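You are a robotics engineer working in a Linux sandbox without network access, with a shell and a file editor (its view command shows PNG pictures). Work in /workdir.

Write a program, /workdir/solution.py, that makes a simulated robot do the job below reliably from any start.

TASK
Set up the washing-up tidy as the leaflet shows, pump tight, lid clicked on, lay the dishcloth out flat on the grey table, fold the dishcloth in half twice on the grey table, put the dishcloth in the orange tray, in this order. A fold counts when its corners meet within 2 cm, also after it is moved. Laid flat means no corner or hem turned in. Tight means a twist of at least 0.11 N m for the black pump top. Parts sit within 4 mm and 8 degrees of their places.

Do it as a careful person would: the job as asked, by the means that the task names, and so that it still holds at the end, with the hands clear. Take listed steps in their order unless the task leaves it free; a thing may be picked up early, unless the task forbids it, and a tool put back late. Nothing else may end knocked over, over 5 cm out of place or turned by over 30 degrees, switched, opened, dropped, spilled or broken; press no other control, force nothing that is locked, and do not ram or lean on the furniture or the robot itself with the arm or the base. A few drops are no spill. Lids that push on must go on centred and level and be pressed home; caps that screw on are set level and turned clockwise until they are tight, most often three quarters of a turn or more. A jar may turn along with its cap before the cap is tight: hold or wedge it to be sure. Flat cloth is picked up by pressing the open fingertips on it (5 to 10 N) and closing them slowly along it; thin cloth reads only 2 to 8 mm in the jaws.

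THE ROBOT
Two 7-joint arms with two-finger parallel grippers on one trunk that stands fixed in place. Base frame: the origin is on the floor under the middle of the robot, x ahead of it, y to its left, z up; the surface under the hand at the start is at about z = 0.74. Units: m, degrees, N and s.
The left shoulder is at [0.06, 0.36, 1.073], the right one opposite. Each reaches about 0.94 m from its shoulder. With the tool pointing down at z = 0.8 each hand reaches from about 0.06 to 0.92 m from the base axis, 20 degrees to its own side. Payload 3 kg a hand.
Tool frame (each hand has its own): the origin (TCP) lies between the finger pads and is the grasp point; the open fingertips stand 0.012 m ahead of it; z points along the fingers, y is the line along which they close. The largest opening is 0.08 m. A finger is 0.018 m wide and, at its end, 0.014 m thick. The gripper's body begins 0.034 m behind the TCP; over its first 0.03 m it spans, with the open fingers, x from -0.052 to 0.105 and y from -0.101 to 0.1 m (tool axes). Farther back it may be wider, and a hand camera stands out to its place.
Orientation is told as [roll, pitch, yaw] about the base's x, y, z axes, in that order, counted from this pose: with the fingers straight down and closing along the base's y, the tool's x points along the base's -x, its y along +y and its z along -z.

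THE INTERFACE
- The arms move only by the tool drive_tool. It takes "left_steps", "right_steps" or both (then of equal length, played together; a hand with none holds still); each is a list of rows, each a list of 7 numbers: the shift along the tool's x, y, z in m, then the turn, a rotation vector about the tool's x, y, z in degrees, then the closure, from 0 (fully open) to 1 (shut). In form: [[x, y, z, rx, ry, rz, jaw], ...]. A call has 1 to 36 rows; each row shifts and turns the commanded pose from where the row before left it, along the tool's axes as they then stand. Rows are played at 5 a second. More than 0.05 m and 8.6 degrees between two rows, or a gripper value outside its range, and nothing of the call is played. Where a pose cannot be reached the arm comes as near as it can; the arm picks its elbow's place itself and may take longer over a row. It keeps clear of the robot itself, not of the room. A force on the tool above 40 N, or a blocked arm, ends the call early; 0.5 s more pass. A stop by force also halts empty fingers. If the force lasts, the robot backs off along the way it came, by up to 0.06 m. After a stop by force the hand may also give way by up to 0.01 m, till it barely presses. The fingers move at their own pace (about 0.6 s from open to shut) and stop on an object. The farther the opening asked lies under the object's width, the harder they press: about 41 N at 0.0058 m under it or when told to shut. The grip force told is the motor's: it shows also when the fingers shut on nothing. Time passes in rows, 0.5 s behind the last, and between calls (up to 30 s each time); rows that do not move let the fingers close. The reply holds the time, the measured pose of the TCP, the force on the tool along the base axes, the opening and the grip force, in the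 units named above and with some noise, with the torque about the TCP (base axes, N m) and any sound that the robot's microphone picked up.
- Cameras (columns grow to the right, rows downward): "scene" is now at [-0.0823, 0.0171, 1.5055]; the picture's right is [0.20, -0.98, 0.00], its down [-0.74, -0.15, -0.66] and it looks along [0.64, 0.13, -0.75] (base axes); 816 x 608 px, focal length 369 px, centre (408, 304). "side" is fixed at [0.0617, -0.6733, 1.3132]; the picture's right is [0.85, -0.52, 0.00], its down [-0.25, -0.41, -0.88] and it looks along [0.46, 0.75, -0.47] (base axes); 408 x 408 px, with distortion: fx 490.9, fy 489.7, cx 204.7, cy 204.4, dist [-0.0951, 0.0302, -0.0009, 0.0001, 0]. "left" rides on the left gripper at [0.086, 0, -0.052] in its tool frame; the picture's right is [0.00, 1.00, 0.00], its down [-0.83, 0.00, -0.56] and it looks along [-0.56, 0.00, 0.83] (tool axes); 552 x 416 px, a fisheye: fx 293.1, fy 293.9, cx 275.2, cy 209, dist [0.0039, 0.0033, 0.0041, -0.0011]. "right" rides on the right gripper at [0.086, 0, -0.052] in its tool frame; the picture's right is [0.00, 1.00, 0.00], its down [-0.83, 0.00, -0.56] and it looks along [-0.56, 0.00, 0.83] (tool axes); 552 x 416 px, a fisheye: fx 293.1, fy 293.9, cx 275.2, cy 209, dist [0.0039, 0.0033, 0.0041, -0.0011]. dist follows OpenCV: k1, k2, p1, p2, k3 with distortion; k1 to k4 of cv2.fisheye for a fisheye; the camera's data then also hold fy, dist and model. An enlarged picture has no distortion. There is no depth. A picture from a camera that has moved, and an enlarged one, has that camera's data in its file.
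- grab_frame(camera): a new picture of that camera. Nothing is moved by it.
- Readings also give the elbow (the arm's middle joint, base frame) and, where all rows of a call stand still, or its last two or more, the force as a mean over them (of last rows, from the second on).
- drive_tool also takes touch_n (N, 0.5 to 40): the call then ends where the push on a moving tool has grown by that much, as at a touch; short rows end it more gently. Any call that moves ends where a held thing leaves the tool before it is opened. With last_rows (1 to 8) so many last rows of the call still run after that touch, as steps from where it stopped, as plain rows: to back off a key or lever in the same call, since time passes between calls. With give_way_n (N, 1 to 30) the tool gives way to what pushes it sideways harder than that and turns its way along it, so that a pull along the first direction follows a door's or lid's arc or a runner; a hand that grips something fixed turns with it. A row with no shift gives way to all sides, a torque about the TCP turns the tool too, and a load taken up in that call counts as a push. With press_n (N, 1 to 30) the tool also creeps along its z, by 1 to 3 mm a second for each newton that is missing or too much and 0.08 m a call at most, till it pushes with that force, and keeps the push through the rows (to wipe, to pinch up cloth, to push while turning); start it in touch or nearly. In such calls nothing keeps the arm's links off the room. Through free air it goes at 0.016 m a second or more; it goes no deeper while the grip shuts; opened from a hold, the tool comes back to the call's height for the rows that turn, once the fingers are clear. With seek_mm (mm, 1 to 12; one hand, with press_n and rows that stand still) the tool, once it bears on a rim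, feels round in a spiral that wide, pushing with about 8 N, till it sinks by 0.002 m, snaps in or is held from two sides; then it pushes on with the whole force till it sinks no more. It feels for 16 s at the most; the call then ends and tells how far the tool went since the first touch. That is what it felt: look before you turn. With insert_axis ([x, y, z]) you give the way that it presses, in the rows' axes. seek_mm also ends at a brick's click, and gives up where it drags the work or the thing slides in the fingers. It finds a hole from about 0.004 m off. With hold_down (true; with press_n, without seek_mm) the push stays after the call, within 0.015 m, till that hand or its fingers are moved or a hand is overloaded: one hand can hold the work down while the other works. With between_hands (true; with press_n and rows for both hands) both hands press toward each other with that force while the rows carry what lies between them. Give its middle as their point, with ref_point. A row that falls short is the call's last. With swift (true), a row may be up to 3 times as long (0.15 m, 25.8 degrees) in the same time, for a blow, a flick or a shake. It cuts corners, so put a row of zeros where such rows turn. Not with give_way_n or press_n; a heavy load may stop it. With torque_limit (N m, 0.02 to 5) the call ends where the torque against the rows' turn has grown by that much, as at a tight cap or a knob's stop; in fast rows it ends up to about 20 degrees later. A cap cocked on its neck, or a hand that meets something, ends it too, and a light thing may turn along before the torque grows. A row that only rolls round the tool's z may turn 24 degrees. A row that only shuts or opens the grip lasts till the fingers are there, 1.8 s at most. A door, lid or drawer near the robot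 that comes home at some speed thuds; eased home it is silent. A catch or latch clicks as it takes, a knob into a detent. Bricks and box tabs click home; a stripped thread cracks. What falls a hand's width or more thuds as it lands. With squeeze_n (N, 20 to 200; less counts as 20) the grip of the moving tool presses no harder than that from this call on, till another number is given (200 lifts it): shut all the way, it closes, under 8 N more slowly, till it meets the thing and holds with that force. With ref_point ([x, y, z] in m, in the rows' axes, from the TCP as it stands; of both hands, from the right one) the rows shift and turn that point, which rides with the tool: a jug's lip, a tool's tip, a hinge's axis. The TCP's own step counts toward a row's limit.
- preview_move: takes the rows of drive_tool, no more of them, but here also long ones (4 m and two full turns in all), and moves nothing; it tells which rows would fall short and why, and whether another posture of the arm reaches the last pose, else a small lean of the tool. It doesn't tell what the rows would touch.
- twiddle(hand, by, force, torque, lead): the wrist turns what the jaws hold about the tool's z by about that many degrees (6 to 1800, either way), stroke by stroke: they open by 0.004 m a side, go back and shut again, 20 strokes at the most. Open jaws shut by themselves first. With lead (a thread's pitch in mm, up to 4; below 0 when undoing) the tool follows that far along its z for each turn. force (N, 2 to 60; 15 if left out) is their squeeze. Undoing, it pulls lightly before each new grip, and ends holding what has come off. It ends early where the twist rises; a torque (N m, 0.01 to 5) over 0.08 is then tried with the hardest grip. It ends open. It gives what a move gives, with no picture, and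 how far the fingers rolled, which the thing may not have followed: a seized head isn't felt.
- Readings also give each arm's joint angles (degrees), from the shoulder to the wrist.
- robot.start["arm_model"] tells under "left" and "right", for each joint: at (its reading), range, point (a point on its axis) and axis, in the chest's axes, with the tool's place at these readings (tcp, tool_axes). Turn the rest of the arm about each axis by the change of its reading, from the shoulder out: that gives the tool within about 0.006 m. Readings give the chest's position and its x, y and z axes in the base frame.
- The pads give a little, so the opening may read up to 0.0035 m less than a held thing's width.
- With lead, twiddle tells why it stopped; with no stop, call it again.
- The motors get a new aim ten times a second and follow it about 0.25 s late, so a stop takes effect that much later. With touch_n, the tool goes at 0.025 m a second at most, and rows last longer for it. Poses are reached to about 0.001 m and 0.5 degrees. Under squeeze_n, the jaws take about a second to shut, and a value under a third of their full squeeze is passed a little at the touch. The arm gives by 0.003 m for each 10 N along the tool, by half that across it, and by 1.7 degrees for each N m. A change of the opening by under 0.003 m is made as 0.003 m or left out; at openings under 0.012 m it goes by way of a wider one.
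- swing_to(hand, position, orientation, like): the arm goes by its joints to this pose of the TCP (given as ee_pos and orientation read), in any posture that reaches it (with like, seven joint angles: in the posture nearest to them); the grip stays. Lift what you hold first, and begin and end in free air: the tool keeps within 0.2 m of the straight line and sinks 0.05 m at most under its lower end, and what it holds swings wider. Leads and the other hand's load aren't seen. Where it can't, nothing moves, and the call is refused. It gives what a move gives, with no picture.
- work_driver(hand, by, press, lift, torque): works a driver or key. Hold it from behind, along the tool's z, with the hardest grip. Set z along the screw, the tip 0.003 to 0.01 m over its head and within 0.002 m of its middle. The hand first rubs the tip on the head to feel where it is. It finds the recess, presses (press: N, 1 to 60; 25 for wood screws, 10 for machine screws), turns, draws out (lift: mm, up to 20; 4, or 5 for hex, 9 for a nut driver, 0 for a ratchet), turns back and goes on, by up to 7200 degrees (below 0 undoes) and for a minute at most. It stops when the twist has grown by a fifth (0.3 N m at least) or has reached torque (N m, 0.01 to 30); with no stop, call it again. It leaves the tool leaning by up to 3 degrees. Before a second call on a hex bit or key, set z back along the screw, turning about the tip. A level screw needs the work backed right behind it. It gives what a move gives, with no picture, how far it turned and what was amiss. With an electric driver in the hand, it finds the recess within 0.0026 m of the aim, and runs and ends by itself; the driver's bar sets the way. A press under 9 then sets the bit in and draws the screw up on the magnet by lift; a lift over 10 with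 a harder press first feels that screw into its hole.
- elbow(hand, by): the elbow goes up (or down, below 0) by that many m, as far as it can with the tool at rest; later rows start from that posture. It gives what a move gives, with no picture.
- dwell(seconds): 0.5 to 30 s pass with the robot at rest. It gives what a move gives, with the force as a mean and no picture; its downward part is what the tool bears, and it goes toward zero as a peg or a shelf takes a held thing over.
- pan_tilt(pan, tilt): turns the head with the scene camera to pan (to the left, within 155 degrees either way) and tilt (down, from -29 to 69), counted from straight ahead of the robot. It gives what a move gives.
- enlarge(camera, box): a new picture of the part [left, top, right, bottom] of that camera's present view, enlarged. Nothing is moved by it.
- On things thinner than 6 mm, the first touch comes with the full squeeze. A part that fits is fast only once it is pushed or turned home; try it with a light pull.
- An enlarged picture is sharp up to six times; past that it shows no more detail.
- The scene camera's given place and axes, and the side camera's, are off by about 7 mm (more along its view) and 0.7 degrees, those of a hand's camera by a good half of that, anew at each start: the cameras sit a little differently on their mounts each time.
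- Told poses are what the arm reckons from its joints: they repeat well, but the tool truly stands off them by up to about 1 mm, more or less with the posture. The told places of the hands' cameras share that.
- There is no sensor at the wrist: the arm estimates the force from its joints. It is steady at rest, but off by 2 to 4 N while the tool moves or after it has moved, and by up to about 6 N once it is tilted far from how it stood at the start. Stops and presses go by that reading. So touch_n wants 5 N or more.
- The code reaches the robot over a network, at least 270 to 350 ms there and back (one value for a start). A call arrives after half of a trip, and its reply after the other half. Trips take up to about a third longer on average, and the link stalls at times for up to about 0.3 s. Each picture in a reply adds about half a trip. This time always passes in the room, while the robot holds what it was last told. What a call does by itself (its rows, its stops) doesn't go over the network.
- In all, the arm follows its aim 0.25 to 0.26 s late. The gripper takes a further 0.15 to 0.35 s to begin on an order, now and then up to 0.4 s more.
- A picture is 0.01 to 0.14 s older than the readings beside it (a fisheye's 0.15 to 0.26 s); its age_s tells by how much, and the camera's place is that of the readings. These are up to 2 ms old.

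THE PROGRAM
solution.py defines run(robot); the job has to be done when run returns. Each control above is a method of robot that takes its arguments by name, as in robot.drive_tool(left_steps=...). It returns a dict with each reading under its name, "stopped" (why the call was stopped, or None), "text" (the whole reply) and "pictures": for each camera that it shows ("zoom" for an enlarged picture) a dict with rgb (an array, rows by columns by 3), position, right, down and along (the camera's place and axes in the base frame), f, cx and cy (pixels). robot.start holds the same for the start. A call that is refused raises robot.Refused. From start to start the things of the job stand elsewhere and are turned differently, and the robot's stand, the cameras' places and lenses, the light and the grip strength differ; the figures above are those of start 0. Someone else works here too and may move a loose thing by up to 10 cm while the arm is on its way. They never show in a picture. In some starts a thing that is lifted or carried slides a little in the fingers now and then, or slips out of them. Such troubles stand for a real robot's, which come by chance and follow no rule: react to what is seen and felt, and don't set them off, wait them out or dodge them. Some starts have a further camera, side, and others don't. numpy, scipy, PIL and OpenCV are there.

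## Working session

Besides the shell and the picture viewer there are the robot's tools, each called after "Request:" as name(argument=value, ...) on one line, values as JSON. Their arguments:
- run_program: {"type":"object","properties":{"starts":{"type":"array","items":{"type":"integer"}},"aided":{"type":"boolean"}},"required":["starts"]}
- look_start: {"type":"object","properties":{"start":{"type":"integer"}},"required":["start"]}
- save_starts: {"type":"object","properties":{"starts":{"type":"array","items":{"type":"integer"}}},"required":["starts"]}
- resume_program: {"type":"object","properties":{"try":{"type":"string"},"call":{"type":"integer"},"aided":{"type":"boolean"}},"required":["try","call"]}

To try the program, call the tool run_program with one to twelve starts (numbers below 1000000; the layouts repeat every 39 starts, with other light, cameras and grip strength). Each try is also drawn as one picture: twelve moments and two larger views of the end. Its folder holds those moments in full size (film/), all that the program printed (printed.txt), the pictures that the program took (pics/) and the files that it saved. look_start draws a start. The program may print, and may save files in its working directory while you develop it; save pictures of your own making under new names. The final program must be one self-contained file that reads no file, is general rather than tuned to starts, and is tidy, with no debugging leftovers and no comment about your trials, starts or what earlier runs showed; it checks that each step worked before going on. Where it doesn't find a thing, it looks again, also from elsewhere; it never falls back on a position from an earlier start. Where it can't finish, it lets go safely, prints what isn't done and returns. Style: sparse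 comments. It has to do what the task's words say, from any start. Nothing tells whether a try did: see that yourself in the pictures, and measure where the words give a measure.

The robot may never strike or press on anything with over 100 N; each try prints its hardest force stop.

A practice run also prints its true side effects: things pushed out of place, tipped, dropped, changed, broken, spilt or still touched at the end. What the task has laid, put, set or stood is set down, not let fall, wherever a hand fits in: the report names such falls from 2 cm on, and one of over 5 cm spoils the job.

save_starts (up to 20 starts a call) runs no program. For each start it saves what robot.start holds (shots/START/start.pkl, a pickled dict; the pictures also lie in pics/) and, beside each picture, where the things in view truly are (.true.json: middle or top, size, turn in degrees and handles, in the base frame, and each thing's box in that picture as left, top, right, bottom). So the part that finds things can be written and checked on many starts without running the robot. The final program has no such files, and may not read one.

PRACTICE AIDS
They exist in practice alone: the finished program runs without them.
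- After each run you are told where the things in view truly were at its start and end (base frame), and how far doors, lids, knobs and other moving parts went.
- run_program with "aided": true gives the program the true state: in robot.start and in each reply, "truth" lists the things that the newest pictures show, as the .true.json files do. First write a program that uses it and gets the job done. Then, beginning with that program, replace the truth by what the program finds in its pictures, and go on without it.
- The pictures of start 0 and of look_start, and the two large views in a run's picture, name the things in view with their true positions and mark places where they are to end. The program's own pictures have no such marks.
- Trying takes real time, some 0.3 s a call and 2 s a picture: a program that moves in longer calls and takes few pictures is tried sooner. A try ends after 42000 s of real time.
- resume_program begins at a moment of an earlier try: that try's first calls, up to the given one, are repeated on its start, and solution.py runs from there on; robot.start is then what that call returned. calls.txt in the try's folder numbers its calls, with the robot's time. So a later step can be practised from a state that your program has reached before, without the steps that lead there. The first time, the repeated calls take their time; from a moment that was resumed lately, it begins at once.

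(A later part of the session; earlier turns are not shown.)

```bash
cd /workdir; cut -c1-200 runs/026_start39/log.txt | head -90
```

```text
  #1 t2.5 swing  R[0.3998,-0.3602,1.1004] o[-0.1,-0.1,0.1] F[1.1,-0.6,1.4] T[0.4,0.0,-0.11] g0.0799  
  #2 t4.9 swing  L[0.5384,0.2838,1.1602] o[0.1,22.1,-15.2] F[-0.6,-0.2,-0.8] T[-0.01,0.03,0.04] g0.0799  
  #3 t-1.0 enlar {'camera': 'left', 'box': [110, 0, 440, 295]}   {'1.20 times; it has an f, cx and cy of its own': ''}
edges 0.3915 0.5985
  #4 t7.6 swing  L[0.6736,0.3283,1.1602] o[0.2,21.9,-29.7] F[-1.3,-2.3,-1.3] T[0.18,-0.1,0.01] g0.0799  
  #5 t-1.0 enlar {'camera': 'left', 'box': [110, 0, 440, 295]}   {'1.20 times; it has an f, cx and cy of its own': ''}
  #6 t11.0 swing  L[0.5959,0.328,1.1219] o[0.1,7.1,50.3] F[-0.3,-0.1,-0.6] T[0.25,-0.02,0.09] g0.0799  
  #7 t-1.0 enlar {'camera': 'left', 'box': [110, 0, 440, 295]}   {'1.20 times; it has an f, cx and cy of its own': ''}
  #8 t16.6 swing  L[0.6245,0.3647,1.1244] o[0.1,12.2,-120.0] F[-0.6,-0.5,-0.1] T[0.15,-0.08,0.18] g0.0799  
  #9 t-1.0 enlar {'camera': 'left', 'box': [110, 0, 440, 295]}   {'1.20 times; it has an f, cx and cy of its own': ''}
   SEEN base fit 0.98 at [0.7374 0.3974 0.74  ] yaw 90 err [ 0.4 -0.6] true yaw 91 tilt 0 foot 0.740
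   SEEN bottle fit 1.24 at [0.5281 0.5047 0.74  ] yaw 0 err [1.1 1.7] true yaw 24 tilt 0 foot 0.740
   SEEN dish fit 0.94 at [0.479  0.2953 0.74  ] yaw 0 err [1.  0.3] true yaw 95 tilt 0 foot 0.740
   SEEN tin fit 0.89 at [0.612 0.523 0.74 ] yaw 0 err [ 2. -2.] true yaw -11 tilt 0 foot 0.740
   SEEN lid fit 1.01 at [0.6389 0.2429 0.74  ] yaw 0 err [-0.1  0.9] true yaw -25 tilt 0 foot 0.740
   SEEN block fit 1.19 at [0.5907 0.4208 0.74  ] yaw 18 err [ 1.7 -0.2] true yaw -72 tilt 0 foot 0.740
   SEEN brush fit 0.84 at [0.4862 0.3842 0.74  ] yaw 0 err [1.2 1.2] true yaw 107 tilt 0 foot 0.740
   SEEN pump fit 1.29 at [0.4051 0.186  0.7763] yaw 128 err [-233.6 -112.8] true yaw -64 tilt 90 foot 0.728
mount [ 1.0513  0.4177 -1.9089  0.254   0.0784  0.0409] rms 0.47 trusted 21.0
   SEEN base fit 1.29 at [0.7373 0.3967 0.74  ] yaw 90 err [ 0.3 -1.3] true yaw 91 tilt 0 foot 0.740
   SEEN bottle fit 1.62 at [0.5277 0.5034 0.74  ] yaw 0 err [0.7 0.4] true yaw 24 tilt 0 foot 0.740
   SEEN dish fit 1.34 at [0.4776 0.2944 0.74  ] yaw 0 err [-0.4 -0.6] true yaw 95 tilt 0 foot 0.740
   SEEN tin fit 1.34 at [0.611 0.524 0.74 ] yaw 0 err [ 1. -1.] true yaw -11 tilt 0 foot 0.740
   SEEN lid fit 1.22 at [0.6387 0.2411 0.74  ] yaw 0 err [-0.3 -0.9] true yaw -25 tilt 0 foot 0.740
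   SEEN block fit 1.38 at [0.5898 0.4208 0.74  ] yaw 18 err [ 0.8 -0.2] true yaw -72 tilt 0 foot 0.740
   SEEN brush fit 0.92 at [0.4853 0.3831 0.74  ] yaw 0 err [0.3 0.1] true yaw 107 tilt 0 foot 0.740
   SEEN pump fit 1.22 at [0.4035 0.1836 0.7763] yaw 127 err [-234.4 -114.3] true yaw -64 tilt 90 foot 0.728
edges 0.3895 0.5975
  #10 t36.9 swing  L[0.6293,0.0051,1.1545] o[0.2,2.1,-90.1] F[-0.9,-0.9,-1.1] T[0.13,-0.16,0.14] g0.0799  
  #11 t-1.0 enlar {'camera': 'left', 'box': [110, 0, 440, 295]}   {'1.20 times; it has an f, cx and cy of its own': ''}
   SEEN tray fit 1.13 at [ 0.5554 -0.1817  0.74  ] yaw 84 err [-0.6 -0.7] true yaw -96 tilt 0 foot 0.740
PLAN bottle 1.9 0.0 0.069 room 0.0050 0.0630
PLAN bottle 1.4 0.0 0.074 room 0.0100 0.0680
  #12 t40.8 drive[1]  L[0.6296,0.0044,1.1545] o[-0.3,2.0,-90.1] F[-0.8,-0.5,-1.7] T[0.03,-0.15,0.07] g0.0699  
  #13 t44.0 swing  L[0.5276,0.5037,0.9338] o[-0.2,-0.1,49.8] F[-0.1,-1.7,-0.5] T[0.18,-0.06,0.15] g0.0699  
  #14 t47.0 drive[2] {'touch_n': 8} L[0.5276,0.5036,0.8835] o[-0.1,0.0,50.2] F[-0.6,-2.5,-0.9] T[0.45,0.02,0.18] g0.0699  
  #15 t-1.0 grab_ {'camera': 'left'}   
   SEEN bottle fit 1.67 at [0.5269 0.503  0.74  ] yaw 0 moved [-0.8 -0.4] err [-0.1  0. ] true yaw 24 tilt 0 foot 0.740
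  #16 t48.8 drive[1]  L[0.5266,0.5034,0.8747] o[-0.1,-0.1,50.2] F[0.4,-2.3,-0.6] T[0.26,-0.06,-0.01] g0.0699  
  #17 t52.1 drive[2] {'touch_n': 8} L[0.5272,0.5036,0.8139] o[-0.1,-0.1,50.2] F[0.3,-0.8,0.8] T[0.1,0.12,0.18] g0.0699  
  #18 t54.0 drive[1]  L[0.527,0.5036,0.8139] o[-0.1,-0.1,50.2] F[0.4,-0.8,0.7] T[0.1,0.14,0.18] g0.0489  
   gap 0.0489
  #19 t56.2 drive[6]  L[0.5265,0.5033,0.9344] o[-0.1,0.0,50.2] F[0.2,-0.2,-2.5] T[0.14,-0.08,0.03] g0.0489  
  #20 t58.8 swing  L[0.7378,0.3266,0.9339] o[-0.1,0.1,0.1] F[0.3,-1.5,-0.1] T[0.22,0.16,0.05] g0.0486  
  #21 t-1.0 grab_ {'camera': 'left'}   
   SEEN base fit 1.26 at [0.7363 0.3978 0.74  ] yaw 90 moved [-1.1  1.1] err [-0.7 -0.2] true yaw 91 tilt 0 foot 0.740
   SEEN bottle well fit 0.81 at [0.7364 0.3277 0.74  ] yaw 0 moved [-0.1 -0.2] err [-1.8 -0.3] true yaw 91 tilt 0 foot 0.740
  #22 t60.7 drive[1]  L[0.7366,0.3276,0.9342] o[-0.1,0.1,0.2] F[0.0,-1.5,-0.2] T[0.17,0.1,0.0] g0.0486  
  #23 t65.3 drive[4] {'touch_n': 8} L[0.7366,0.3275,0.842] o[-0.1,0.1,0.2] F[-0.3,-1.0,-0.9] T[0.14,0.09,0.22] g0.0486  
  #24 t67.5 drive[6] {'touch_n': 6} L[0.737,0.3276,0.8199] o[-0.1,0.1,0.2] F[-0.6,-1.5,-0.1] T[0.29,-0.29,0.06] g0.0486 STOP:row 6 (left hand): touch 
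   short by -0.0001
  #25 t68.6 drive[1]  L[0.7369,0.3276,0.8199] o[-0.1,0.1,0.2] F[-0.8,-1.4,-0.5] T[0.27,-0.28,0.06] g0.0486  
  #26 t69.9 drive[1]  L[0.7369,0.3276,0.8199] o[-0.1,0.1,0.2] F[-0.9,-1.5,-0.5] T[0.28,-0.27,0.07] g0.0586  
  #27 t71.6 drive[4]  L[0.7356,0.3273,0.9337] o[-0.1,0.1,0.2] F[-0.1,-2.9,-1.7] T[0.47,-0.09,0.23] g0.0586  
  #28 t-1.0 grab_ {'camera': 'left'}   
   SEEN bottle fit 1.66 at [0.7378 0.328  0.746 ] yaw -50 moved [0.9 0.4] err [ 1.8 -0. ] true yaw -23 tilt 0 foot 0.746
PLAN pump 7.9 -55.0 0.062 room 0.0034 0.0257
PLAN pump 7.0 -65.0 0.062 room 0.0030 0.0240
  #29 t74.0 drive[1]  L[0.7356,0.3272,0.9336] o[-0.1,0.1,0.2] F[-0.2,-2.6,-1.2] T[0.39,-0.13,0.17] g0.0537  
  #30 t77.9 swing  L[0.3677,0.2313,0.8779] o[-0.1,42.6,126.6] F[-1.4,1.2,-1.5] T[-0.15,-0.2,0.1] g0.0537  
  #31 t80.8 drive[2] {'touch_n': 8} L[0.3684,0.2311,0.8282] o[-0.1,42.6,126.5] F[-0.9,0.2,-0.9] T[0.15,-0.14,0.32] g0.0537  
  #32 t-1.0 grab_ {'camera': 'left'}   
   SEEN pump fit 0.51 at [0.3913 0.1778 0.7763] yaw 133 moved [-12.2  -5.7] err [-249.8 -123.9] true yaw -64 tilt 90 foot 0.728
TROUBLE the pump is not where it was
  #33 t82.6 drive[1]  L[0.3684,0.2311,0.8288] o[-0.1,42.6,126.5] F[-0.9,0.6,-1.6] T[0.03,-0.2,0.25] g0.0537  
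  #34 t84.1 drive[1]  L[0.3684,0.2311,0.8287] o[-0.1,42.6,126.5] F[-0.9,0.6,-1.4] T[0.03,-0.2,0.25] g0.0656  
  #35 t86.3 drive[6]  L[0.3689,0.2308,0.9398] o[-0.1,42.6,126.5] F[0.4,-0.2,-0.2] T[0.17,-0.18,0.18] g0.0656  
  #36 t88.7 swing  L[0.5201,0.2793,1.0795] o[-32.5,37.0,47.9] F[-0.6,0.3,-0.4] T[-0.07,-0.24,0.1] g0.0656  
  #37 t91.7 swing  L[0.6712,0.3875,1.1594] o[-0.2,22.0,29.9] F[-1.6,-1.9,-0.8] T[0.14,-0.25,0.19] g0.0656  
  #38 t-1.0 enlar {'camera': 'left', 'box': [110, 0, 440, 295]}   {'1.20 times; it has an f, cx and cy of its own': ''}
  #39 t94.8 swing  L[0.6025,0.3207,1.1223] o[-0.2,7.0,65.2] F[-0.1,-0.7,-0.8] T[0.17,0.07,0.25] g0.0656  
  #40 t-1.0 enlar {'camera': 'left', 'box': [110, 0, 440, 295]}   {'1.20 times; it has an f, cx and cy of its own': ''}
  #41 t100.7 swing  L[0.6226,0.3632,1.1245] o[-0.1,12.1,-120.0] F[-0.3,-1.1,-1.3] T[0.15,-0.01,0.14] g0.0656  
  #42 t-1.0 enlar {'camera': 'left', 'box': [110, 0, 440, 295]}   {'1.20 times; it has an f, cx and cy of its own': ''}
   SEEN base fit 1.10 at [0.7371 0.3969 0.74  ] yaw 90 err [ 0.1 -1.1] true yaw 90 tilt 0 foot 0.740
   SEEN dish fit 1.33 at [0.4777 0.2944 0.74  ] yaw 0 err [-0.3 -0.6] true yaw 95 tilt 0 foot 0.740
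   SEEN tin fit 1.28 at [0.611 0.524 0.74 ] yaw 0 err [ 1. -1.] true yaw -11 tilt 0 foot 0.740
   SEEN lid fit 1.20 at [0.6386 0.2413 0.74  ] yaw 0 err [-0.4 -0.7] true yaw -25 tilt 0 foot 0.740
   SEEN block fit 1.37 at [0.5898 0.4208 0.74  ] yaw 18 err [ 0.8 -0.2] true yaw -72 tilt 0 foot 0.740
   SEEN brush fit 0.90 at [0.4849 0.3829 0.74  ] yaw 0 err [-0.1 -0.1] true yaw 107 tilt 0 foot 0.740
   SEEN pump fit 1.31 at [0.4001 0.1861 0.7763] yaw 157 err [-248.2 -131.8] true yaw -64 tilt 90 foot 0.728
  #43 t115.0 drive[1]  L[0.6226,0.3632,1.1245] o[-0.1,12.0,-119.9] F[-0.3,-1.2,-1.3] T[0.17,0.0,0.15] g0.0537  
  #44 t117.6 swing  L[0.3468,0.2088,0.8823] o[0.2,-12.6,156.6] F[-1.0,-0.8,-0.5] T[0.14,-0.18,0.1] g0.0537  
  #45 t120.5 drive[2] {'touch_n': 8} L[0.347,0.2089,0.8328] o[0.1,-12.6,156.7] F[-1.8,-1.4,-1.0] T[0.19,-0.05,0.2] g0.0537  
  #46 t-1.0 grab_ {'camera': 'left'}   
   SEEN pump fit 0.70 at [0.3967 0.1773 0.7763] yaw 152 moved [-3.4 -8.8] err [-250.7 -137.4] true yaw -64 tilt 90 foot 0.728
  #47 t122.2 drive[1]  L[0.3457,0.2042,0.8231] o[0.1,-12.6,152.2] F[-0.4,-1.5,-1.2] T[0.28,-0.02,0.25] g0.0537  
  #48 t125.5 drive[2] {'touch_n': 8} L[0.3458,0.2038,0.7628] o[0.1,-12.6,152.3] F[1.1,-1.7,-0.6] T[0.32,0.23,0.15] g0.0537  
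  #49 t127.2 drive[1]  L[0.3458,0.2038,0.7629] o[0.1,-12.6,152.3] F[1.1,-1.9,-0.8] T[0.34,0.24,0.15] g0.0000  
   gap 0.0
```

```bash
cd /workdir; for s in 40 42 43 45 47 48 49 50 51 52 55; do echo == $s; grep -E 'PLAN|TROUBLE|FAILED|short by|stroke|twist|spout|mount|gap |REFUSED' runs/026_start$s/log.txt | grep -v '^  #' | cut -c1-100 | head -22 | tr '\n' ';' | sed 's/  */ /g'; echo; done
```

```text
== 40
mount [ 0.8229 -3.6056 -2.0903 0.1252 -0.3253 0.0153] rms 0.42 trusted 21.0;PLAN bottle 2.1 0.0 0.069 room 0.0050 0.0520;PLAN bottle 1.5 0.0 0.074 room 0.0100 0.0520; gap 0.0484; short by 0.0001;PLAN pump 3.0 -45.0 0.062 room 0.0022 0.0227; gap 0.0329; short by 0.0001;PLAN strokes 0.5 0 -40;TROUBLE the grip on the pump has missed;PLAN strokes 0.3 0 -50;TROUBLE the pump is not where it was;PLAN strokes 0.3 0 -50;TROUBLE the pump is not where it was;PLAN strokes 0.3 0 -50;TROUBLE the pump is not where it was;PLAN strokes 0.3 0 -50;TROUBLE the pump is not where it was;PLAN strokes 0.3 0 -50;TROUBLE the pump is not where it was;FAILED the pump is not where it was;
== 42
mount [-5.3503 2.8648 2.2632 -0.0746 -0.1307 -0.1077] rms 0.47 trusted 21.0;PLAN bottle 3.4 0.0 0.069 room 0.0050 0.0384;PLAN bottle 2.7 0.0 0.074 room 0.0100 0.0384; gap 0.0489; short by -0.0003; gap 0.039;PLAN relay 0.04 [0.386 0.3088 0.7742] 3.0; short by -0.0001;PLAN pump 3.9 -45.0 0.062 room 0.0022 0.0127; gap 0.033; short by 0.0013;PLAN strokes 2.3 0 120;TROUBLE the grip on the pump has missed;PLAN strokes 1.9 0 120;TROUBLE the grip on the pump has missed;PLAN strokes 1.9 0 120;TROUBLE the grip on the pump has missed;PLAN strokes 1.9 0 120;TROUBLE the grip on the pump has missed;PLAN strokes 1.9 0 120;TROUBLE the grip on the pump has missed;PLAN strokes 1.9 0 120;
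== 43
mount [-2.16 3.7298 1.647 0.0529 0.1728 0.1897] rms 0.53 trusted 21.0;PLAN bottle 1.9 0.0 0.069 room 0.0050 0.0556;PLAN bottle 1.3 0.0 0.074 room 0.0100 0.0586; gap 0.049; short by 0.0003;PLAN pump 6.2 -65.0 0.062 room 0.0030 0.0146;TROUBLE the left arm was stopped: stopped (left hand): the arm was blocked; the commanded pose is no;PLAN pump 3.1 -45.0 0.062 room 0.0022 0.0276;TROUBLE the left arm was stopped: stopped (left hand): the arm was blocked; the commanded pose is no;PLAN pump 3.1 -45.0 0.062 room 0.0022 0.0276;TROUBLE the left arm was stopped: stopped (left hand): the arm was blocked; the commanded pose is no;PLAN pump 3.1 -45.0 0.062 room 0.0022 0.0276;TROUBLE the left arm was stopped: stopped (left hand): the arm was blocked; the commanded pose is no;PLAN pump 3.1 -45.0 0.062 room 0.0022 0.0276;TROUBLE the left arm was stopped: stopped (left hand): the arm was blocked; the commanded pose is no;PLAN pump 3.1 -45.0 0.062 room 0.0022 0.0276;TROUBLE the left arm was stopped: stopped (left hand): the arm was blocked; the commanded pose is no;FAILED the left arm was stopped: stopped (left hand): the arm was blocked; the commanded pose is now;
== 45
mount [-0.2665 3.511 -0.9672 -0.4058 -0.1417 -0.0477] rms 0.39 trusted 21.0;PLAN bottle 5.3 -30.0 0.069 room 0.0051 0.0354; gap 0.0484; short by 0.0158; short by -0.0002;PLAN pump 4.5 -55.0 0.062 room 0.0034 0.0257; gap 0.0;TROUBLE the grip on the pump has missed; gap 0.0394;PLAN relay 0.04 [0.4261 0.0495 0.7738] 2.9; short by 0.0002;PLAN pump 11.7 -65.0 0.062 room 0.0030 0.0161; REFUSED it found no way there; nothing moved;TROUBLE there is no free way for the left arm;PLAN pump 10.7 -65.0 0.062 room 0.0030 0.0138;TROUBLE the pump is not where it was;PLAN pump 2.7 -45.0 0.062 room 0.0022 0.0276;TROUBLE the pump is not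 where it was;PLAN pump 10.4 -65.0 0.062 room 0.0030 0.0160; gap 0.0;TROUBLE the grip on the pump has missed;PLAN pump 10.6 -65.0 0.062 room 0.0030 0.0160;
== 47
mount [-0.263 0.802 -2.8594 -0.0129 -0.1741 0.0213] rms 0.44 trusted 21.0; REFUSED it found no way there; nothing moved;PLAN bottle 3.2 0.0 0.069 room 0.0050 0.0600;PLAN bottle 2.4 0.0 0.074 room 0.0100 0.0600; gap 0.0491; short by 0.0148; short by 0.0091;TROUBLE the bottle does not go into its place; short by 0.0025;PLAN bottle 3.5 0.0 0.069 room 0.0050 0.0431;PLAN bottle 2.7 0.0 0.074 room 0.0100 0.0442; gap 0.0485; short by 0.0128; short by -0.0014;PLAN pump 4.0 -55.0 0.062 room 0.0020 0.0228; gap 0.0332; short by 0.0085; short by 0.0004;PLAN strokes 0.3 0 -100;TROUBLE the pump is not where it was;PLAN strokes 0.1 0 -100;TROUBLE the pump is not where it was;
== 48
mount [ 1.2484 0.3468 -4.46 0.3705 0.0334 0.0134] rms 0.57 trusted 21.0;PLAN bottle 4.2 -20.0 0.069 room 0.0059 0.0371;PLAN bottle 3.9 -20.0 0.074 room 0.0089 0.0400; gap 0.049; short by 0.0005; gap 0.0163;TROUBLE the grip on the pump has missed;PLAN pump 4.5 -55.0 0.062 room 0.0034 0.0236; gap 0.0;TROUBLE the grip on the pump has missed; gap 0.0045;PLAN relay 0.006 [0.4577 0.1781 0.7599] 3.0; short by -0.0010;TROUBLE the pump cannot be reached;PLAN pump 4.8 -55.0 0.062 room 0.0034 0.0254; gap 0.0;TROUBLE the grip on the pump has missed; gap 0.0;TROUBLE the grip on the pump has missed;PLAN pump 9.6 -55.0 0.062 room 0.0020 0.0236; REFUSED it found no way there; nothing moved;TROUBLE there is no free way for the left arm;
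== 49
mount [-6.092 0.2809 2.2163 0.314 -0.0871 0.0623] rms 0.66 trusted 21.0;PLAN bottle 1.9 0.0 0.069 room 0.0050 0.0287;PLAN bottle 1.3 0.0 0.074 room 0.0100 0.0287; gap 0.0484; short by 0.0001;PLAN pump 1.9 0.0 0.066 room 0.0047 0.0276; gap 0.0319; short by 0.0567; short by 0.0303;TROUBLE the pump does not go into its place; short by 0.0031; gap 0.0;TROUBLE the grip on the pump has missed; gap 0.0;TROUBLE the grip on the pump has missed; gap 0.0;TROUBLE the grip on the pump has missed; gap 0.0;TROUBLE the grip on the pump has missed; gap 0.0;TROUBLE the grip on the pump has missed;FAILED the grip on the pump has missed;
== 50
mount [-3.877 3.2863 -2.1607 0.3768 0.1075 0.245 ] rms 0.53 trusted 21.0;PLAN bottle 2.2 0.0 0.069 room 0.0050 0.0323;PLAN bottle 1.6 0.0 0.074 room 0.0100 0.0323; gap 0.0488; short by -0.0003;PLAN pump 5.0 -55.0 0.062 room 0.0020 0.0202; gap 0.0329; short by 0.0093; short by 0.0016;PLAN strokes 1.4 0 120;TROUBLE the pump is not where it was;PLAN strokes 1.2 0 120;TROUBLE the pump is not where it was;PLAN strokes 1.2 0 120;TROUBLE the pump is not where it was;PLAN strokes 1.2 0 120;TROUBLE the pump is not where it was;PLAN strokes 1.2 0 120;TROUBLE the pump is not where it was;PLAN strokes 1.2 0 120;TROUBLE the pump is not where it was;FAILED the pump is not where it was;
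== 51
mount [ 2.1612 -0.0977 -8.1904 0.2433 0.0812 0.1738] rms 0.51 trusted 21.0;PLAN bottle 3.2 10.0 0.069 room 0.0039 0.0331;PLAN bottle 2.5 10.0 0.074 room 0.0084 0.0290;PLAN bottle 2.4 -10.0 0.074 room 0.0084 0.0536; gap 0.0479; short by 0.0004; gap 0.0392;PLAN relay 0.04 [0.5351 0.0911 0.7738] 2.6; short by 0.0004;PLAN pump 3.0 -45.0 0.062 room 0.0022 0.0236; gap 0.0;TROUBLE the grip on the pump has missed;PLAN pump 3.0 -45.0 0.062 room 0.0022 0.0235; gap 0.0333; short by 0.0078; short by 0.0083;PLAN strokes 3.2 15 -100;PLAN strokes 2.5 -15 30; stroke late 0 turn 90 force 12 twist 0.34 z 0.8534;TROUBLE the pump jams;PLAN strokes 3.0 -15 40; stroke late 0 turn 90 force 7 twist 0.21 z 0.8504;
== 52
mount [ 1.1356 -1.1025 2.2444 0.177 -0.4259 0.2446] rms 0.71 trusted 21.0;PLAN bottle 3.1 0.0 0.069 room 0.0050 0.0482;PLAN bottle 2.3 0.0 0.074 room 0.0100 0.0482; gap 0.048; short by -0.0003;TROUBLE the pump is not where it was; gap 0.033;PLAN relay 0.034 [0.5725 0.228 0.761 ] 3.2; short by -0.0006;PLAN pump 3.4 -45.0 0.062 room 0.0022 0.0192; gap 0.0333; short by 0.0092; short by 0.0023;PLAN strokes 0.3 0 120; stroke late 0 turn 90 force 4 twist -0.01 z 0.8480;TROUBLE the grip on the pump has missed;PLAN strokes 0.3 0 -60;TROUBLE the grip on the pump has missed;PLAN strokes 0.3 0 -60;TROUBLE the grip on the pump has missed;PLAN strokes 0.3 0 -60;TROUBLE the grip on the pump has missed;
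== 55
mount [-0.5962 -1.6638 -4.7816 0.0562 -0.0034 -0.1151] rms 0.44 trusted 21.0;PLAN bottle 1.8 0.0 0.069 room 0.0050 0.0598;PLAN bottle 1.2 0.0 0.074 room 0.0100 0.0630; gap 0.0487; short by -0.0003; gap 0.0386;TROUBLE the left arm was stopped: stopped (left hand): the held thing left the tool; the commanded p;PLAN pump 4.1 -45.0 0.062 room 0.0022 0.0276; gap 0.0;TROUBLE the grip on the pump has missed;PLAN pump 4.1 -45.0 0.062 room 0.0022 0.0276; gap 0.0;TROUBLE the grip on the pump has missed;PLAN pump 4.1 -45.0 0.062 room 0.0022 0.0276; gap 0.0;TROUBLE the grip on the pump has missed;PLAN pump 7.3 -65.0 0.062 room 0.0030 0.0189;TROUBLE the pump is not where it was;TROUBLE the pump is not where it was;FAILED the pump is not where it was;
```

```bash
cd /workdir; grep -n 'PLAN pump' -A42 runs/026_start40/log.txt | cut -c1-190 | head -60; ls runs/026_start40/pics | head -30
```

```text
71:PLAN pump 3.0 -45.0 0.062 room 0.0022 0.0227
72-  #35 t94.3 drive[1]  L[0.6227,0.4027,0.9341] o[0.1,0.1,-40.0] F[0.0,-0.1,0.2] T[-0.18,0.05,-0.25] g0.0544  
73-  #36 t97.1 swing  L[0.4863,0.1883,0.8769] o[0.0,45.1,36.0] F[0.5,2.2,-1.3] T[-0.32,0.18,0.4] g0.0544  
74-  #37 t99.9 drive[2] {'touch_n': 8} L[0.4866,0.1881,0.8267] o[-0.2,45.2,35.8] F[-1.0,1.8,1.4] T[-0.45,-0.12,0.54] g0.0544  
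75-  #38 t-1.0 grab_ {'camera': 'left'}   
76-   SEEN pump fit 1.71 at [0.4371 0.153  0.757 ] yaw 35 moved [1.2 1. ] err [0.6 0.1] true yaw 125 tilt 90 foot 0.728
77-  #39 t101.6 drive[1]  L[0.4879,0.1883,0.8167] o[-0.2,45.1,34.8] F[0.2,0.6,1.9] T[-0.21,-0.24,0.46] g0.0544  
78-  #40 t104.9 drive[2] {'touch_n': 8} L[0.488,0.1887,0.757] o[-0.2,45.1,34.8] F[0.3,1.8,-0.1] T[-0.39,-0.01,0.39] g0.0544  
79-  #41 t106.5 drive[1]  L[0.4879,0.1888,0.7571] o[-0.2,45.1,34.8] F[0.4,1.9,-0.1] T[-0.39,-0.02,0.4] g0.0329  
80-   gap 0.0329
81-  #42 t108.5 drive[6]  L[0.4878,0.1887,0.877] o[-0.1,45.1,34.9] F[-0.4,2.3,-0.1] T[-0.42,-0.04,0.27] g0.0329  
82-  #43 t114.0 swing  L[0.6233,0.4024,0.9366] o[0.2,-44.8,-16.1] F[0.5,-1.3,-0.2] T[0.21,0.08,0.0] g0.0329  
83-  #44 t-1.0 grab_ {'camera': 'left'}   
84-   SEEN bottle fit 1.48 at [0.623  0.4039 0.746 ] yaw 10 moved [-0.2  1.1] err [0.  0.9] true yaw -60 tilt 0 foot 0.746
85-  #45 t115.6 drive[1]  L[0.6233,0.4022,0.9364] o[0.2,-44.8,-16.1] F[0.5,-1.2,-0.3] T[0.2,0.07,-0.01] g0.0329  
86-  #46 t119.4 drive[3] {'touch_n': 8} L[0.6238,0.4026,0.8635] o[0.2,-44.8,-16.2] F[-1.6,-0.3,2.3] T[0.12,0.36,-0.08] g0.0329  
87-  #47 t121.4 drive[5] {'touch_n': 6} L[0.6232,0.4026,0.8481] o[-0.1,-44.9,-16.0] F[-1.1,0.5,3.1] T[0.01,0.27,0.19] g0.0329 STOP:row 5 (left hand): touch 
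88-   short by 0.0001
89-  #48 t123.3 drive[5] {'press_n': 8} L[0.6232,0.4026,0.848] o[-0.1,-45.0,-16.0] F[-1.1,0.5,6.6] T[-0.03,0.27,0.19] g0.0329  {'mean force': [-1.21, 0.54, 6.79]}
90-  #49 t124.3 drive[1]  L[0.6232,0.4025,0.8488] o[0.0,-44.9,-16.0] F[-0.5,0.0,1.0] T[0.06,0.28,0.1] g0.0329  
91-  #50 t126.3 drive[1]  L[0.6233,0.4025,0.849] o[0.0,-45.0,-16.1] F[-0.7,0.1,1.7] T[0.06,0.28,0.08] g0.0580  
92-  #51 t127.8 drive[3]  L[0.6227,0.4021,0.9369] o[0.0,-44.9,-16.0] F[0.0,1.6,-0.2] T[-0.02,0.07,-0.25] g0.0580  
93-  #52 t-1.0 grab_ {'camera': 'left'}   
94-   SEEN pump fit 0.86 at [0.6244 0.402  0.789 ] yaw 52 moved [ 1.1 -0.5] err [-0.4  0.6] true yaw 137 tilt 0 foot 0.786
95-  #53 t130.1 drive[1]  L[0.6228,0.4022,0.9365] o[0.0,-45.0,-16.0] F[-0.1,1.8,-0.2] T[-0.04,0.07,-0.26] g0.0799  
96-PLAN strokes 0.5 0 -40
97-  #54 t132.2 swing  L[0.6185,0.3756,0.9677] o[-1.9,-41.9,-24.4] F[-1.0,0.5,0.2] T[-0.12,0.12,0.03] g0.0799  
98-  #55 t134.5 swing  L[0.6235,0.3748,0.9571] o[-4.2,-18.3,-37.9] F[-0.3,-0.2,1.1] T[-0.12,0.15,0.05] g0.0799  
99-  #56 t135.9 swing  L[0.6231,0.4029,0.9207] o[0.0,-0.1,-39.8] F[-0.2,-1.5,1.1] T[0.01,0.01,0.06] g0.0799  
100-  #57 t137.0 drive[1]  L[0.623,0.4027,0.9208] o[0.0,-0.2,-39.9] F[-0.2,-1.3,1.1] T[-0.01,0.01,0.06] g0.0799  
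101-  #58 t-1.0 grab_ {'camera': 'left'}   
102-   SEEN pump fit 1.04 at [0.618  0.4033 0.789 ] yaw 37 moved [-6.4  1.4] err [-5.2  0.4] true yaw 137 tilt 0 foot 0.786
103-   SEEN base fit 0.97 at [0.6371 0.334  0.74  ] yaw -78 moved [-0.5 -0.5] err [-1.9  0. ] true yaw -78 tilt 0 foot 0.740
104-  #59 t139.4 drive[3]  L[0.6179,0.4041,0.851] o[0.0,-0.2,-39.8] F[-1.8,-0.9,2.6] T[-0.15,0.03,0.03] g0.0799  
105-  #60 t141.6 drive[1]  L[0.6172,0.4027,0.8522] o[-0.2,0.1,-39.9] F[-1.9,-1.2,5.0] T[-0.35,0.25,0.0] g0.0373  
106-TROUBLE the grip on the pump has missed
107-  #61 t142.7 drive[1]  L[0.6167,0.4017,0.8529] o[-0.5,0.2,-40.0] F[-2.6,-1.7,3.8] T[-0.41,0.33,-0.09] g0.0365  
108-  #62 t144.1 drive[1]  L[0.6173,0.4033,0.852] o[-0.1,-0.1,-40.0] F[-0.7,-0.4,2.6] T[-0.08,0.03,-0.09] g0.0484  
109-  #63 t146.0 drive[5]  L[0.6166,0.4034,0.9397] o[-0.1,0.0,-40.0] F[-1.2,1.0,0.4] T[-0.15,-0.11,-0.07] g0.0484  
110-  #64 t148.4 swing  L[0.5713,0.2793,1.1597] o[0.0,21.8,-29.8] F[-1.1,0.0,-1.1] T[-0.08,0.0,-0.19] g0.0484  
111-  #65 t-1.0 enlar {'camera': 'left', 'box': [110, 0, 440, 295]}   {'1.20 times; it has an f, cx and cy of its own': ''}
112-  #66 t151.8 swing  L[0.4935,0.2783,1.1222] o[-0.1,7.2,49.9] F[-1.0,1.2,-1.0] T[-0.14,-0.09,0.13] g0.0484  
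113-  #67 t-1.0 enlar {'camera': 'left', 'box': [110, 0, 440, 295]}   {'1.20 times; it has an f, cx and cy of its own': ''}
000_left.json
000_left.png
000_right.json
000_right.png
000_scene.json
000_scene.png
000_side.json
000_side.png
003_zoom.json
003_zoom.png
006_zoom.json
006_zoom.png
008_zoom.json
008_zoom.png
011_zoom.json
011_zoom.png
014_zoom.json
014_zoom.png
016_zoom.json
016_zoom.png
019_zoom.json
019_zoom.png
022_zoom.json
022_zoom.png
027_left.json
027_left.png
035_left.json
035_left.png
044_left.json
044_left.png
```

```bash
cd /workdir; for s in 39 40 42 43 45 47 48 49 50 51 52 55; do echo == $s; grep -E 'SEEN pump' runs/026_start$s/log.txt | cut -c9-130 | head -6; done
```

```text
== 39
pump fit 1.29 at [0.4051 0.186  0.7763] yaw 128 err [-233.6 -112.8] true yaw -64 tilt 90 foot 0.728
pump fit 1.22 at [0.4035 0.1836 0.7763] yaw 127 err [-234.4 -114.3] true yaw -64 tilt 90 foot 0.728
pump fit 0.51 at [0.3913 0.1778 0.7763] yaw 133 moved [-12.2  -5.7] err [-249.8 -123.9] true yaw -64 tilt 90 foot 0.728
pump fit 1.31 at [0.4001 0.1861 0.7763] yaw 157 err [-248.2 -131.8] true yaw -64 tilt 90 foot 0.728
pump fit 0.70 at [0.3967 0.1773 0.7763] yaw 152 moved [-3.4 -8.8] err [-250.7 -137.4] true yaw -64 tilt 90 foot 0.728
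pump fit 1.25 at [0.3928 0.1758 0.757 ] yaw 107 err [-233.6 -110.3] true yaw -64 tilt 90 foot 0.728
== 40
pump fit 1.15 at [0.3011 0.2437 0.7763] yaw -125 err [-185.6   19.2] true yaw 125 tilt 90 foot 0.728
pump fit 1.08 at [0.4403 0.1564 0.757 ] yaw 36 err [3.3 4.1] true yaw 125 tilt 90 foot 0.728
pump fit 1.51 at [0.436 0.152 0.757] yaw 36 err [-1.1 -0.3] true yaw 125 tilt 90 foot 0.728
pump fit 1.71 at [0.4371 0.153  0.757 ] yaw 35 moved [1.2 1. ] err [0.6 0.1] true yaw 125 tilt 90 foot 0.728
pump fit 0.86 at [0.6244 0.402  0.789 ] yaw 52 moved [ 1.1 -0.5] err [-0.4  0.6] true yaw 137 tilt 0 foot 0.786
pump fit 1.04 at [0.618  0.4033 0.789 ] yaw 37 moved [-6.4  1.4] err [-5.2  0.4] true yaw 137 tilt 0 foot 0.786
== 42
pump fit 1.11 at [0.6366 0.2648 0.757 ] yaw 138 err [6.1 8.5] true yaw -131 tilt 90 foot 0.728
pump fit 1.16 at [0.6369 0.2712 0.757 ] yaw 137 err [-3.4  4. ] true yaw -131 tilt 90 foot 0.728
pump fit 1.59 at [0.6405 0.2669 0.757 ] yaw 137 err [0.5 0.1] true yaw -131 tilt 90 foot 0.728
pump fit 1.67 at [0.6401 0.2683 0.757 ] yaw 138 moved [-0.4  1.4] err [-0.5  0.7] true yaw -131 tilt 90 foot 0.728
pump fit 1.68 at [0.35   0.2507 0.757 ] yaw 59 err [0.9 2.2] true yaw 150 tilt 90 foot 0.728
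pump fit 1.77 at [0.3508 0.2497 0.757 ] yaw 60 moved [ 0.7 -1. ] err [0.8 1.5] true yaw 150 tilt 90 foot 0.728
== 43
pump fit 1.34 at [0.4546 0.4009 0.7763] yaw 108 err [-0.5  2.6] true yaw -164 tilt 90 foot 0.728
pump fit 1.25 at [0.4545 0.4043 0.7763] yaw 107 err [0.3 6.5] true yaw -164 tilt 90 foot 0.728
pump fit 1.71 at [0.4514 0.3958 0.757 ] yaw 104 err [-1.   1.6] true yaw -164 tilt 90 foot 0.728
pump fit 1.70 at [0.4512 0.3957 0.757 ] yaw 104 err [-0.9  1.6] true yaw -164 tilt 90 foot 0.728
pump fit 1.68 at [0.4513 0.396  0.757 ] yaw 104 err [-0.9  1.9] true yaw -164 tilt 90 foot 0.728
pump fit 1.70 at [0.4515 0.3959 0.757 ] yaw 104 err [-0.8  1.7] true yaw -164 tilt 90 foot 0.728
== 45
pump fit 1.28 at [0.347  0.1341 0.757 ] yaw 121 err [-100.7 -291.2] true yaw 96 tilt 90 foot 0.728
pump fit 1.25 at [0.3452 0.273  0.7763] yaw -122 err [ -88.2 -227.4] true yaw 96 tilt 90 foot 0.728
pump fit 1.29 at [0.3517 0.2727 0.7763] yaw -123 err [ -82.4 -227.5] true yaw 96 tilt 90 foot 0.728
pump fit 0.92 at [0.3316 0.2825 0.7763] yaw -120 moved [-20.2   9.9] err [-100.4 -218.4] true yaw 96 tilt 90 foot 0.728
pump fit 1.60 at [0.3739 0.4467 0.757 ] yaw 7 err [-0.4 -0.1] true yaw 96 tilt 90 foot 0.728
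pump fit 1.73 at [0.3735 0.4433 0.757 ] yaw 8 moved [-0.4 -3.3] err [-1.  -2.7] true yaw 96 tilt 90 foot 0.728
== 47
pump fit 1.28 at [0.2349 0.2479 0.7763] yaw 170 err [-181.6   79.1] true yaw -11 tilt 90 foot 0.728
pump fit 1.41 at [0.375  0.2277 0.757 ] yaw -101 err [-1.6 -2. ] true yaw -11 tilt 90 foot 0.728
pump fit 1.53 at [0.3758 0.2252 0.757 ] yaw -100 err [-0.5 -4.4] true yaw -11 tilt 90 foot 0.728
pump fit 1.51 at [0.3757 0.2254 0.757 ] yaw -100 err [-0.7 -4.3] true yaw -11 tilt 90 foot 0.728
pump fit 1.80 at [0.3753 0.2294 0.757 ] yaw -101 moved [-0.5  4.1] err [-1.5 -0.2] true yaw -11 tilt 90 foot 0.728
pump fit 0.41 at [0.5758 0.4288 0.789 ] yaw -75 moved [ 1.8 -1. ] err [  13.9 -119.4] true yaw 17 tilt 109 foot 0.726
== 48
pump fit 1.38 at [0.6633 0.4908 0.757 ] yaw -9 err [5.9 5.4] true yaw 25 tilt 107 foot 0.727
pump fit 1.37 at [0.6615 0.4863 0.757 ] yaw -6 err [4.1 3. ] true yaw 25 tilt 107 foot 0.727
pump fit 1.48 at [0.6631 0.493  0.757 ] yaw -10 moved [1.6 6.7] err [5.8 7.2] true yaw 25 tilt 107 foot 0.727
pump fit 1.26 at [0.4012 0.2046 0.7763] yaw -159 err [-359.5 -286.5] true yaw 21 tilt 107 foot 0.727
pump fit 0.82 at [0.3854 0.2041 0.7763] yaw -149 moved [-15.8  -0.5] err [-373.2 -294.7] true yaw 21 tilt 107 foot 0.727
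pump fit 1.60 at [0.6749 0.482  0.7763] yaw -6 err [-0.1  2.1] true yaw 21 tilt 107 foot 0.727
== 49
pump fit 0.77 at [0.5859 0.3467 0.746 ] yaw -157 err [8.1 7.3] true yaw -66 tilt 0 foot 0.746
pump fit 0.87 at [0.5825 0.3445 0.746 ] yaw -158 err [4.7 5.3] true yaw -66 tilt 0 foot 0.746
pump fit 0.83 at [0.5808 0.3398 0.746 ] yaw -156 err [3.1 0.4] true yaw -66 tilt 0 foot 0.746
pump fit 1.17 at [0.5894 0.3405 0.746 ] yaw -154 moved [8.5 0.7] err [11.7  0.8] true yaw -66 tilt 0 foot 0.746
pump fit 1.02 at [0.2977 0.1524 0.7763] yaw 117 err [-137.4 -108.1] true yaw 65 tilt 108 foot 0.727
pump fit 1.13 at [0.2951 0.1581 0.7763] yaw 127 moved [-2.6  5.7] err [-146.6 -104.9] true yaw 65 tilt 108 foot 0.727
== 50
pump fit 1.40 at [0.739  0.3964 0.757 ] yaw -130 err [1. 4.] true yaw -38 tilt 90 foot 0.728
pump fit 1.51 at [0.7389 0.3975 0.757 ] yaw -131 err [0.4 5.3] true yaw -38 tilt 90 foot 0.728
pump fit 1.60 at [0.7393 0.394  0.757 ] yaw -130 err [1.5 1.4] true yaw -38 tilt 90 foot 0.728
pump fit 1.77 at [0.7351 0.3896 0.757 ] yaw -128 moved [-4.2 -4.4] err [-1.7 -3.5] true yaw -38 tilt 90 foot 0.728
pump fit 0.47 at [0.6117 0.4353 0.789 ] yaw -106 moved [ 1.5 -0.9] err [-11.6 -70.9] true yaw -5 tilt 92 foot 0.760
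pump fit 0.37 at [0.6308 0.4548 0.789 ] yaw -147 moved [19.2 19.5] err [  2.7 -46.8] true yaw -6 tilt 90 foot 0.763
== 51
pump fit 1.21 at [0.4517 0.4175 0.757 ] yaw 41 err [ 1.5 -1. ] true yaw 133 tilt 90 foot 0.728
pump fit 1.52 at [0.4536 0.4176 0.757 ] yaw 41 err [ 3.4 -0.9] true yaw 133 tilt 90 foot 0.728
pump fit 1.56 at [0.4486 0.4186 0.757 ] yaw 41 err [-1.7  0.1] true yaw 133 tilt 90 foot 0.728
pump fit 1.66 at [0.4507 0.4158 0.757 ] yaw 44 moved [ 2.1 -2.8] err [-1.  -1.6] true yaw 133 tilt 90 foot 0.728
pump fit 1.27 at [0.4772 0.1319 0.757 ] yaw 172 err [-87.5  15.3] true yaw 57 tilt 90 foot 0.728
pump fit 0.99 at [0.4713 0.1303 0.757 ] yaw 179 moved [-5.9 -1.6] err [-92.8   8.2] true yaw 57 tilt 90 foot 0.728
== 52
pump fit 1.22 at [0.3564 0.1838 0.7763] yaw 123 err [-262.9 -117.4] true yaw 158 tilt 90 foot 0.728
pump fit 1.22 at [0.3551 0.1814 0.7763] yaw 119 err [-261.7 -117.5] true yaw 158 tilt 90 foot 0.728
pump fit 0.42 at [0.336  0.1749 0.7763] yaw 123 moved [-19.1  -6.5] err [-283.2 -126.2] true yaw 158 tilt 90 foot 0.728
pump fit 1.63 at [0.5824 0.2878 0.757 ] yaw 69 err [2.5 0.5] true yaw 158 tilt 90 foot 0.728
pump fit 1.47 at [0.5798 0.2862 0.757 ] yaw 68 moved [-2.6 -1.6] err [ 0.1 -1.1] true yaw 158 tilt 90 foot 0.728
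pump fit 1.53 at [0.5182 0.2254 0.757 ] yaw 2 err [ 1.9 -1.3] true yaw 90 tilt 90 foot 0.728
== 55
pump fit 1.46 at [0.5472 0.4383 0.757 ] yaw -79 err [-1.3  2.7] true yaw -52 tilt 107 foot 0.727
pump fit 1.50 at [0.5491 0.4382 0.757 ] yaw -80 err [-0.1  2.3] true yaw -52 tilt 107 foot 0.727
pump fit 1.26 at [0.5474 0.4361 0.757 ] yaw -78 err [-0.7  0.7] true yaw -52 tilt 107 foot 0.727
pump fit 1.48 at [0.5643 0.4479 0.757 ] yaw -92 moved [16.9 11.8] err [5.4 9.6] true yaw -52 tilt 107 foot 0.727
pump fit 1.36 at [0.426  0.2657 0.757 ] yaw -158 err [-75.8 191.6] true yaw -118 tilt 108 foot 0.727
pump fit 1.00 at [0.4206 0.2603 0.757 ] yaw -165 moved [-5.3 -5.5] err [-83.8 191.1] true yaw -118 tilt 108 foot 0.727
```

```bash
cd /workdir; cat dev/sheet.py; cat dev/rec.py; python3 dev/sheet.py dev/v/a.png 3 1 runs/026_start39/pics/00[369]_zoom.png runs/026_start39/pics/00[58]_zoom.png runs/026_start40/pics/0[4-6]*_left.png; ls runs/026_start39/pics/*.png | head -12; ls runs/026_start40/pics/*left.png; head -20 runs/026_start40/calls.txt | cut -c1-150
```

```text
import sys, numpy as np, cv2
def sheet(paths, out, cols=3, scale=1.0, labels=None):
    ims=[]
    for i,p in enumerate(paths):
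        im=cv2.imread(p) if isinstance(p,str) else p.copy()
        if scale!=1: im=cv2.resize(im,None,fx=scale,fy=scale,interpolation=cv2.INTER_AREA if scale<1 else cv2.INTER_CUBIC)
        lab=labels[i] if labels else (p.replace('/pics','')[-28:] if isinstance(p,str) else str(i))
        cv2.putText(im,str(lab),(4,14),0,0.45,(0,255,255),1)
        ims.append(im)
    h=max(i.shape[0] for i in ims); w=max(i.shape[1] for i in ims)
    rows=(len(ims)+cols-1)//cols
    S=np.zeros((rows*h,cols*w,3),np.uint8)
    for i,im in enumerate(ims):
        r,c=divmod(i,cols); S[r*h:r*h+im.shape[0],c*w:c*w+im.shape[1]]=im
    cv2.imwrite(out,S)
if __name__=='__main__':
    sheet(sys.argv[4:],sys.argv[1],int(sys.argv[2]),float(sys.argv[3]))
import pickle
def rec(path):
    out=[]
    with open(path+'/rec.pkl','rb') as f:
        while True:
            try: out.append(pickle.load(f))
            except EOFError: return out
runs/026_start39/pics/000_left.png
runs/026_start39/pics/000_right.png
runs/026_start39/pics/000_scene.png
runs/026_start39/pics/000_side.png
runs/026_start39/pics/003_zoom.png
runs/026_start39/pics/006_zoom.png
runs/026_start39/pics/009_zoom.png
runs/026_start39/pics/012_zoom.png
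runs/026_start39/pics/015_zoom.png
runs/026_start39/pics/020_left.png
runs/026_start39/pics/028_left.png
runs/026_start39/pics/037_left.png
runs/026_start40/pics/000_left.png
runs/026_start40/pics/027_left.png
runs/026_start40/pics/035_left.png
runs/026_start40/pics/044_left.png
runs/026_start40/pics/049_left.png
runs/026_start40/pics/057_left.png
runs/026_start40/pics/067_left.png
runs/026_start40/pics/074_left.png
runs/026_start40/pics/092_left.png
runs/026_start40/pics/107_left.png
runs/026_start40/pics/122_left.png
runs/026_start40/pics/137_left.png
runs/026_start40/pics/152_left.png
1 1.9 s swing_to
2 4.2 s swing_to
3 4.6 s enlarge
4 6.3 s swing_to
5 6.6 s enlarge
6 9.4 s swing_to
7 9.8 s enlarge
8 14.9 s swing_to
9 15.2 s enlarge
10 32.4 s swing_to
11 32.7 s enlarge
12 35.8 s swing_to
13 36.1 s enlarge
14 39.5 s swing_to
15 39.9 s enlarge
16 58.4 s swing_to
17 58.8 s enlarge
18 62.1 s drive_tool
19 65.5 s swing_to
20 68.4 s drive_tool[ WARN:0@0.054] global loadsave.cpp:275 findDecoder imread_('runs/026_start39/pics/00[58]_zoom.png'): can't open/read file: check file path/integrity
Traceback (most recent call last):
  File "/workdir/dev/sheet.py", line 17, in <module>
    sheet(sys.argv[4:],sys.argv[1],int(sys.argv[2]),float(sys.argv[3]))
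    ~~~~~^^^^^^^^^^^^^^^^^^^^^^^^^^^^^^^^^^^^^^^^^^^^^^^^^^^^^^^^^^^^^^
  File "/workdir/dev/sheet.py", line 10, in sheet
    h=max(i.shape[0] for i in ims); w=max(i.shape[1] for i in ims)
  File "/workdir/dev/sheet.py", line 10, in <genexpr>
    h=max(i.shape[0] for i in ims); w=max(i.shape[1] for i in ims)
          ^^^^^^^
AttributeError: 'NoneType' object has no attribute 'shape'
```

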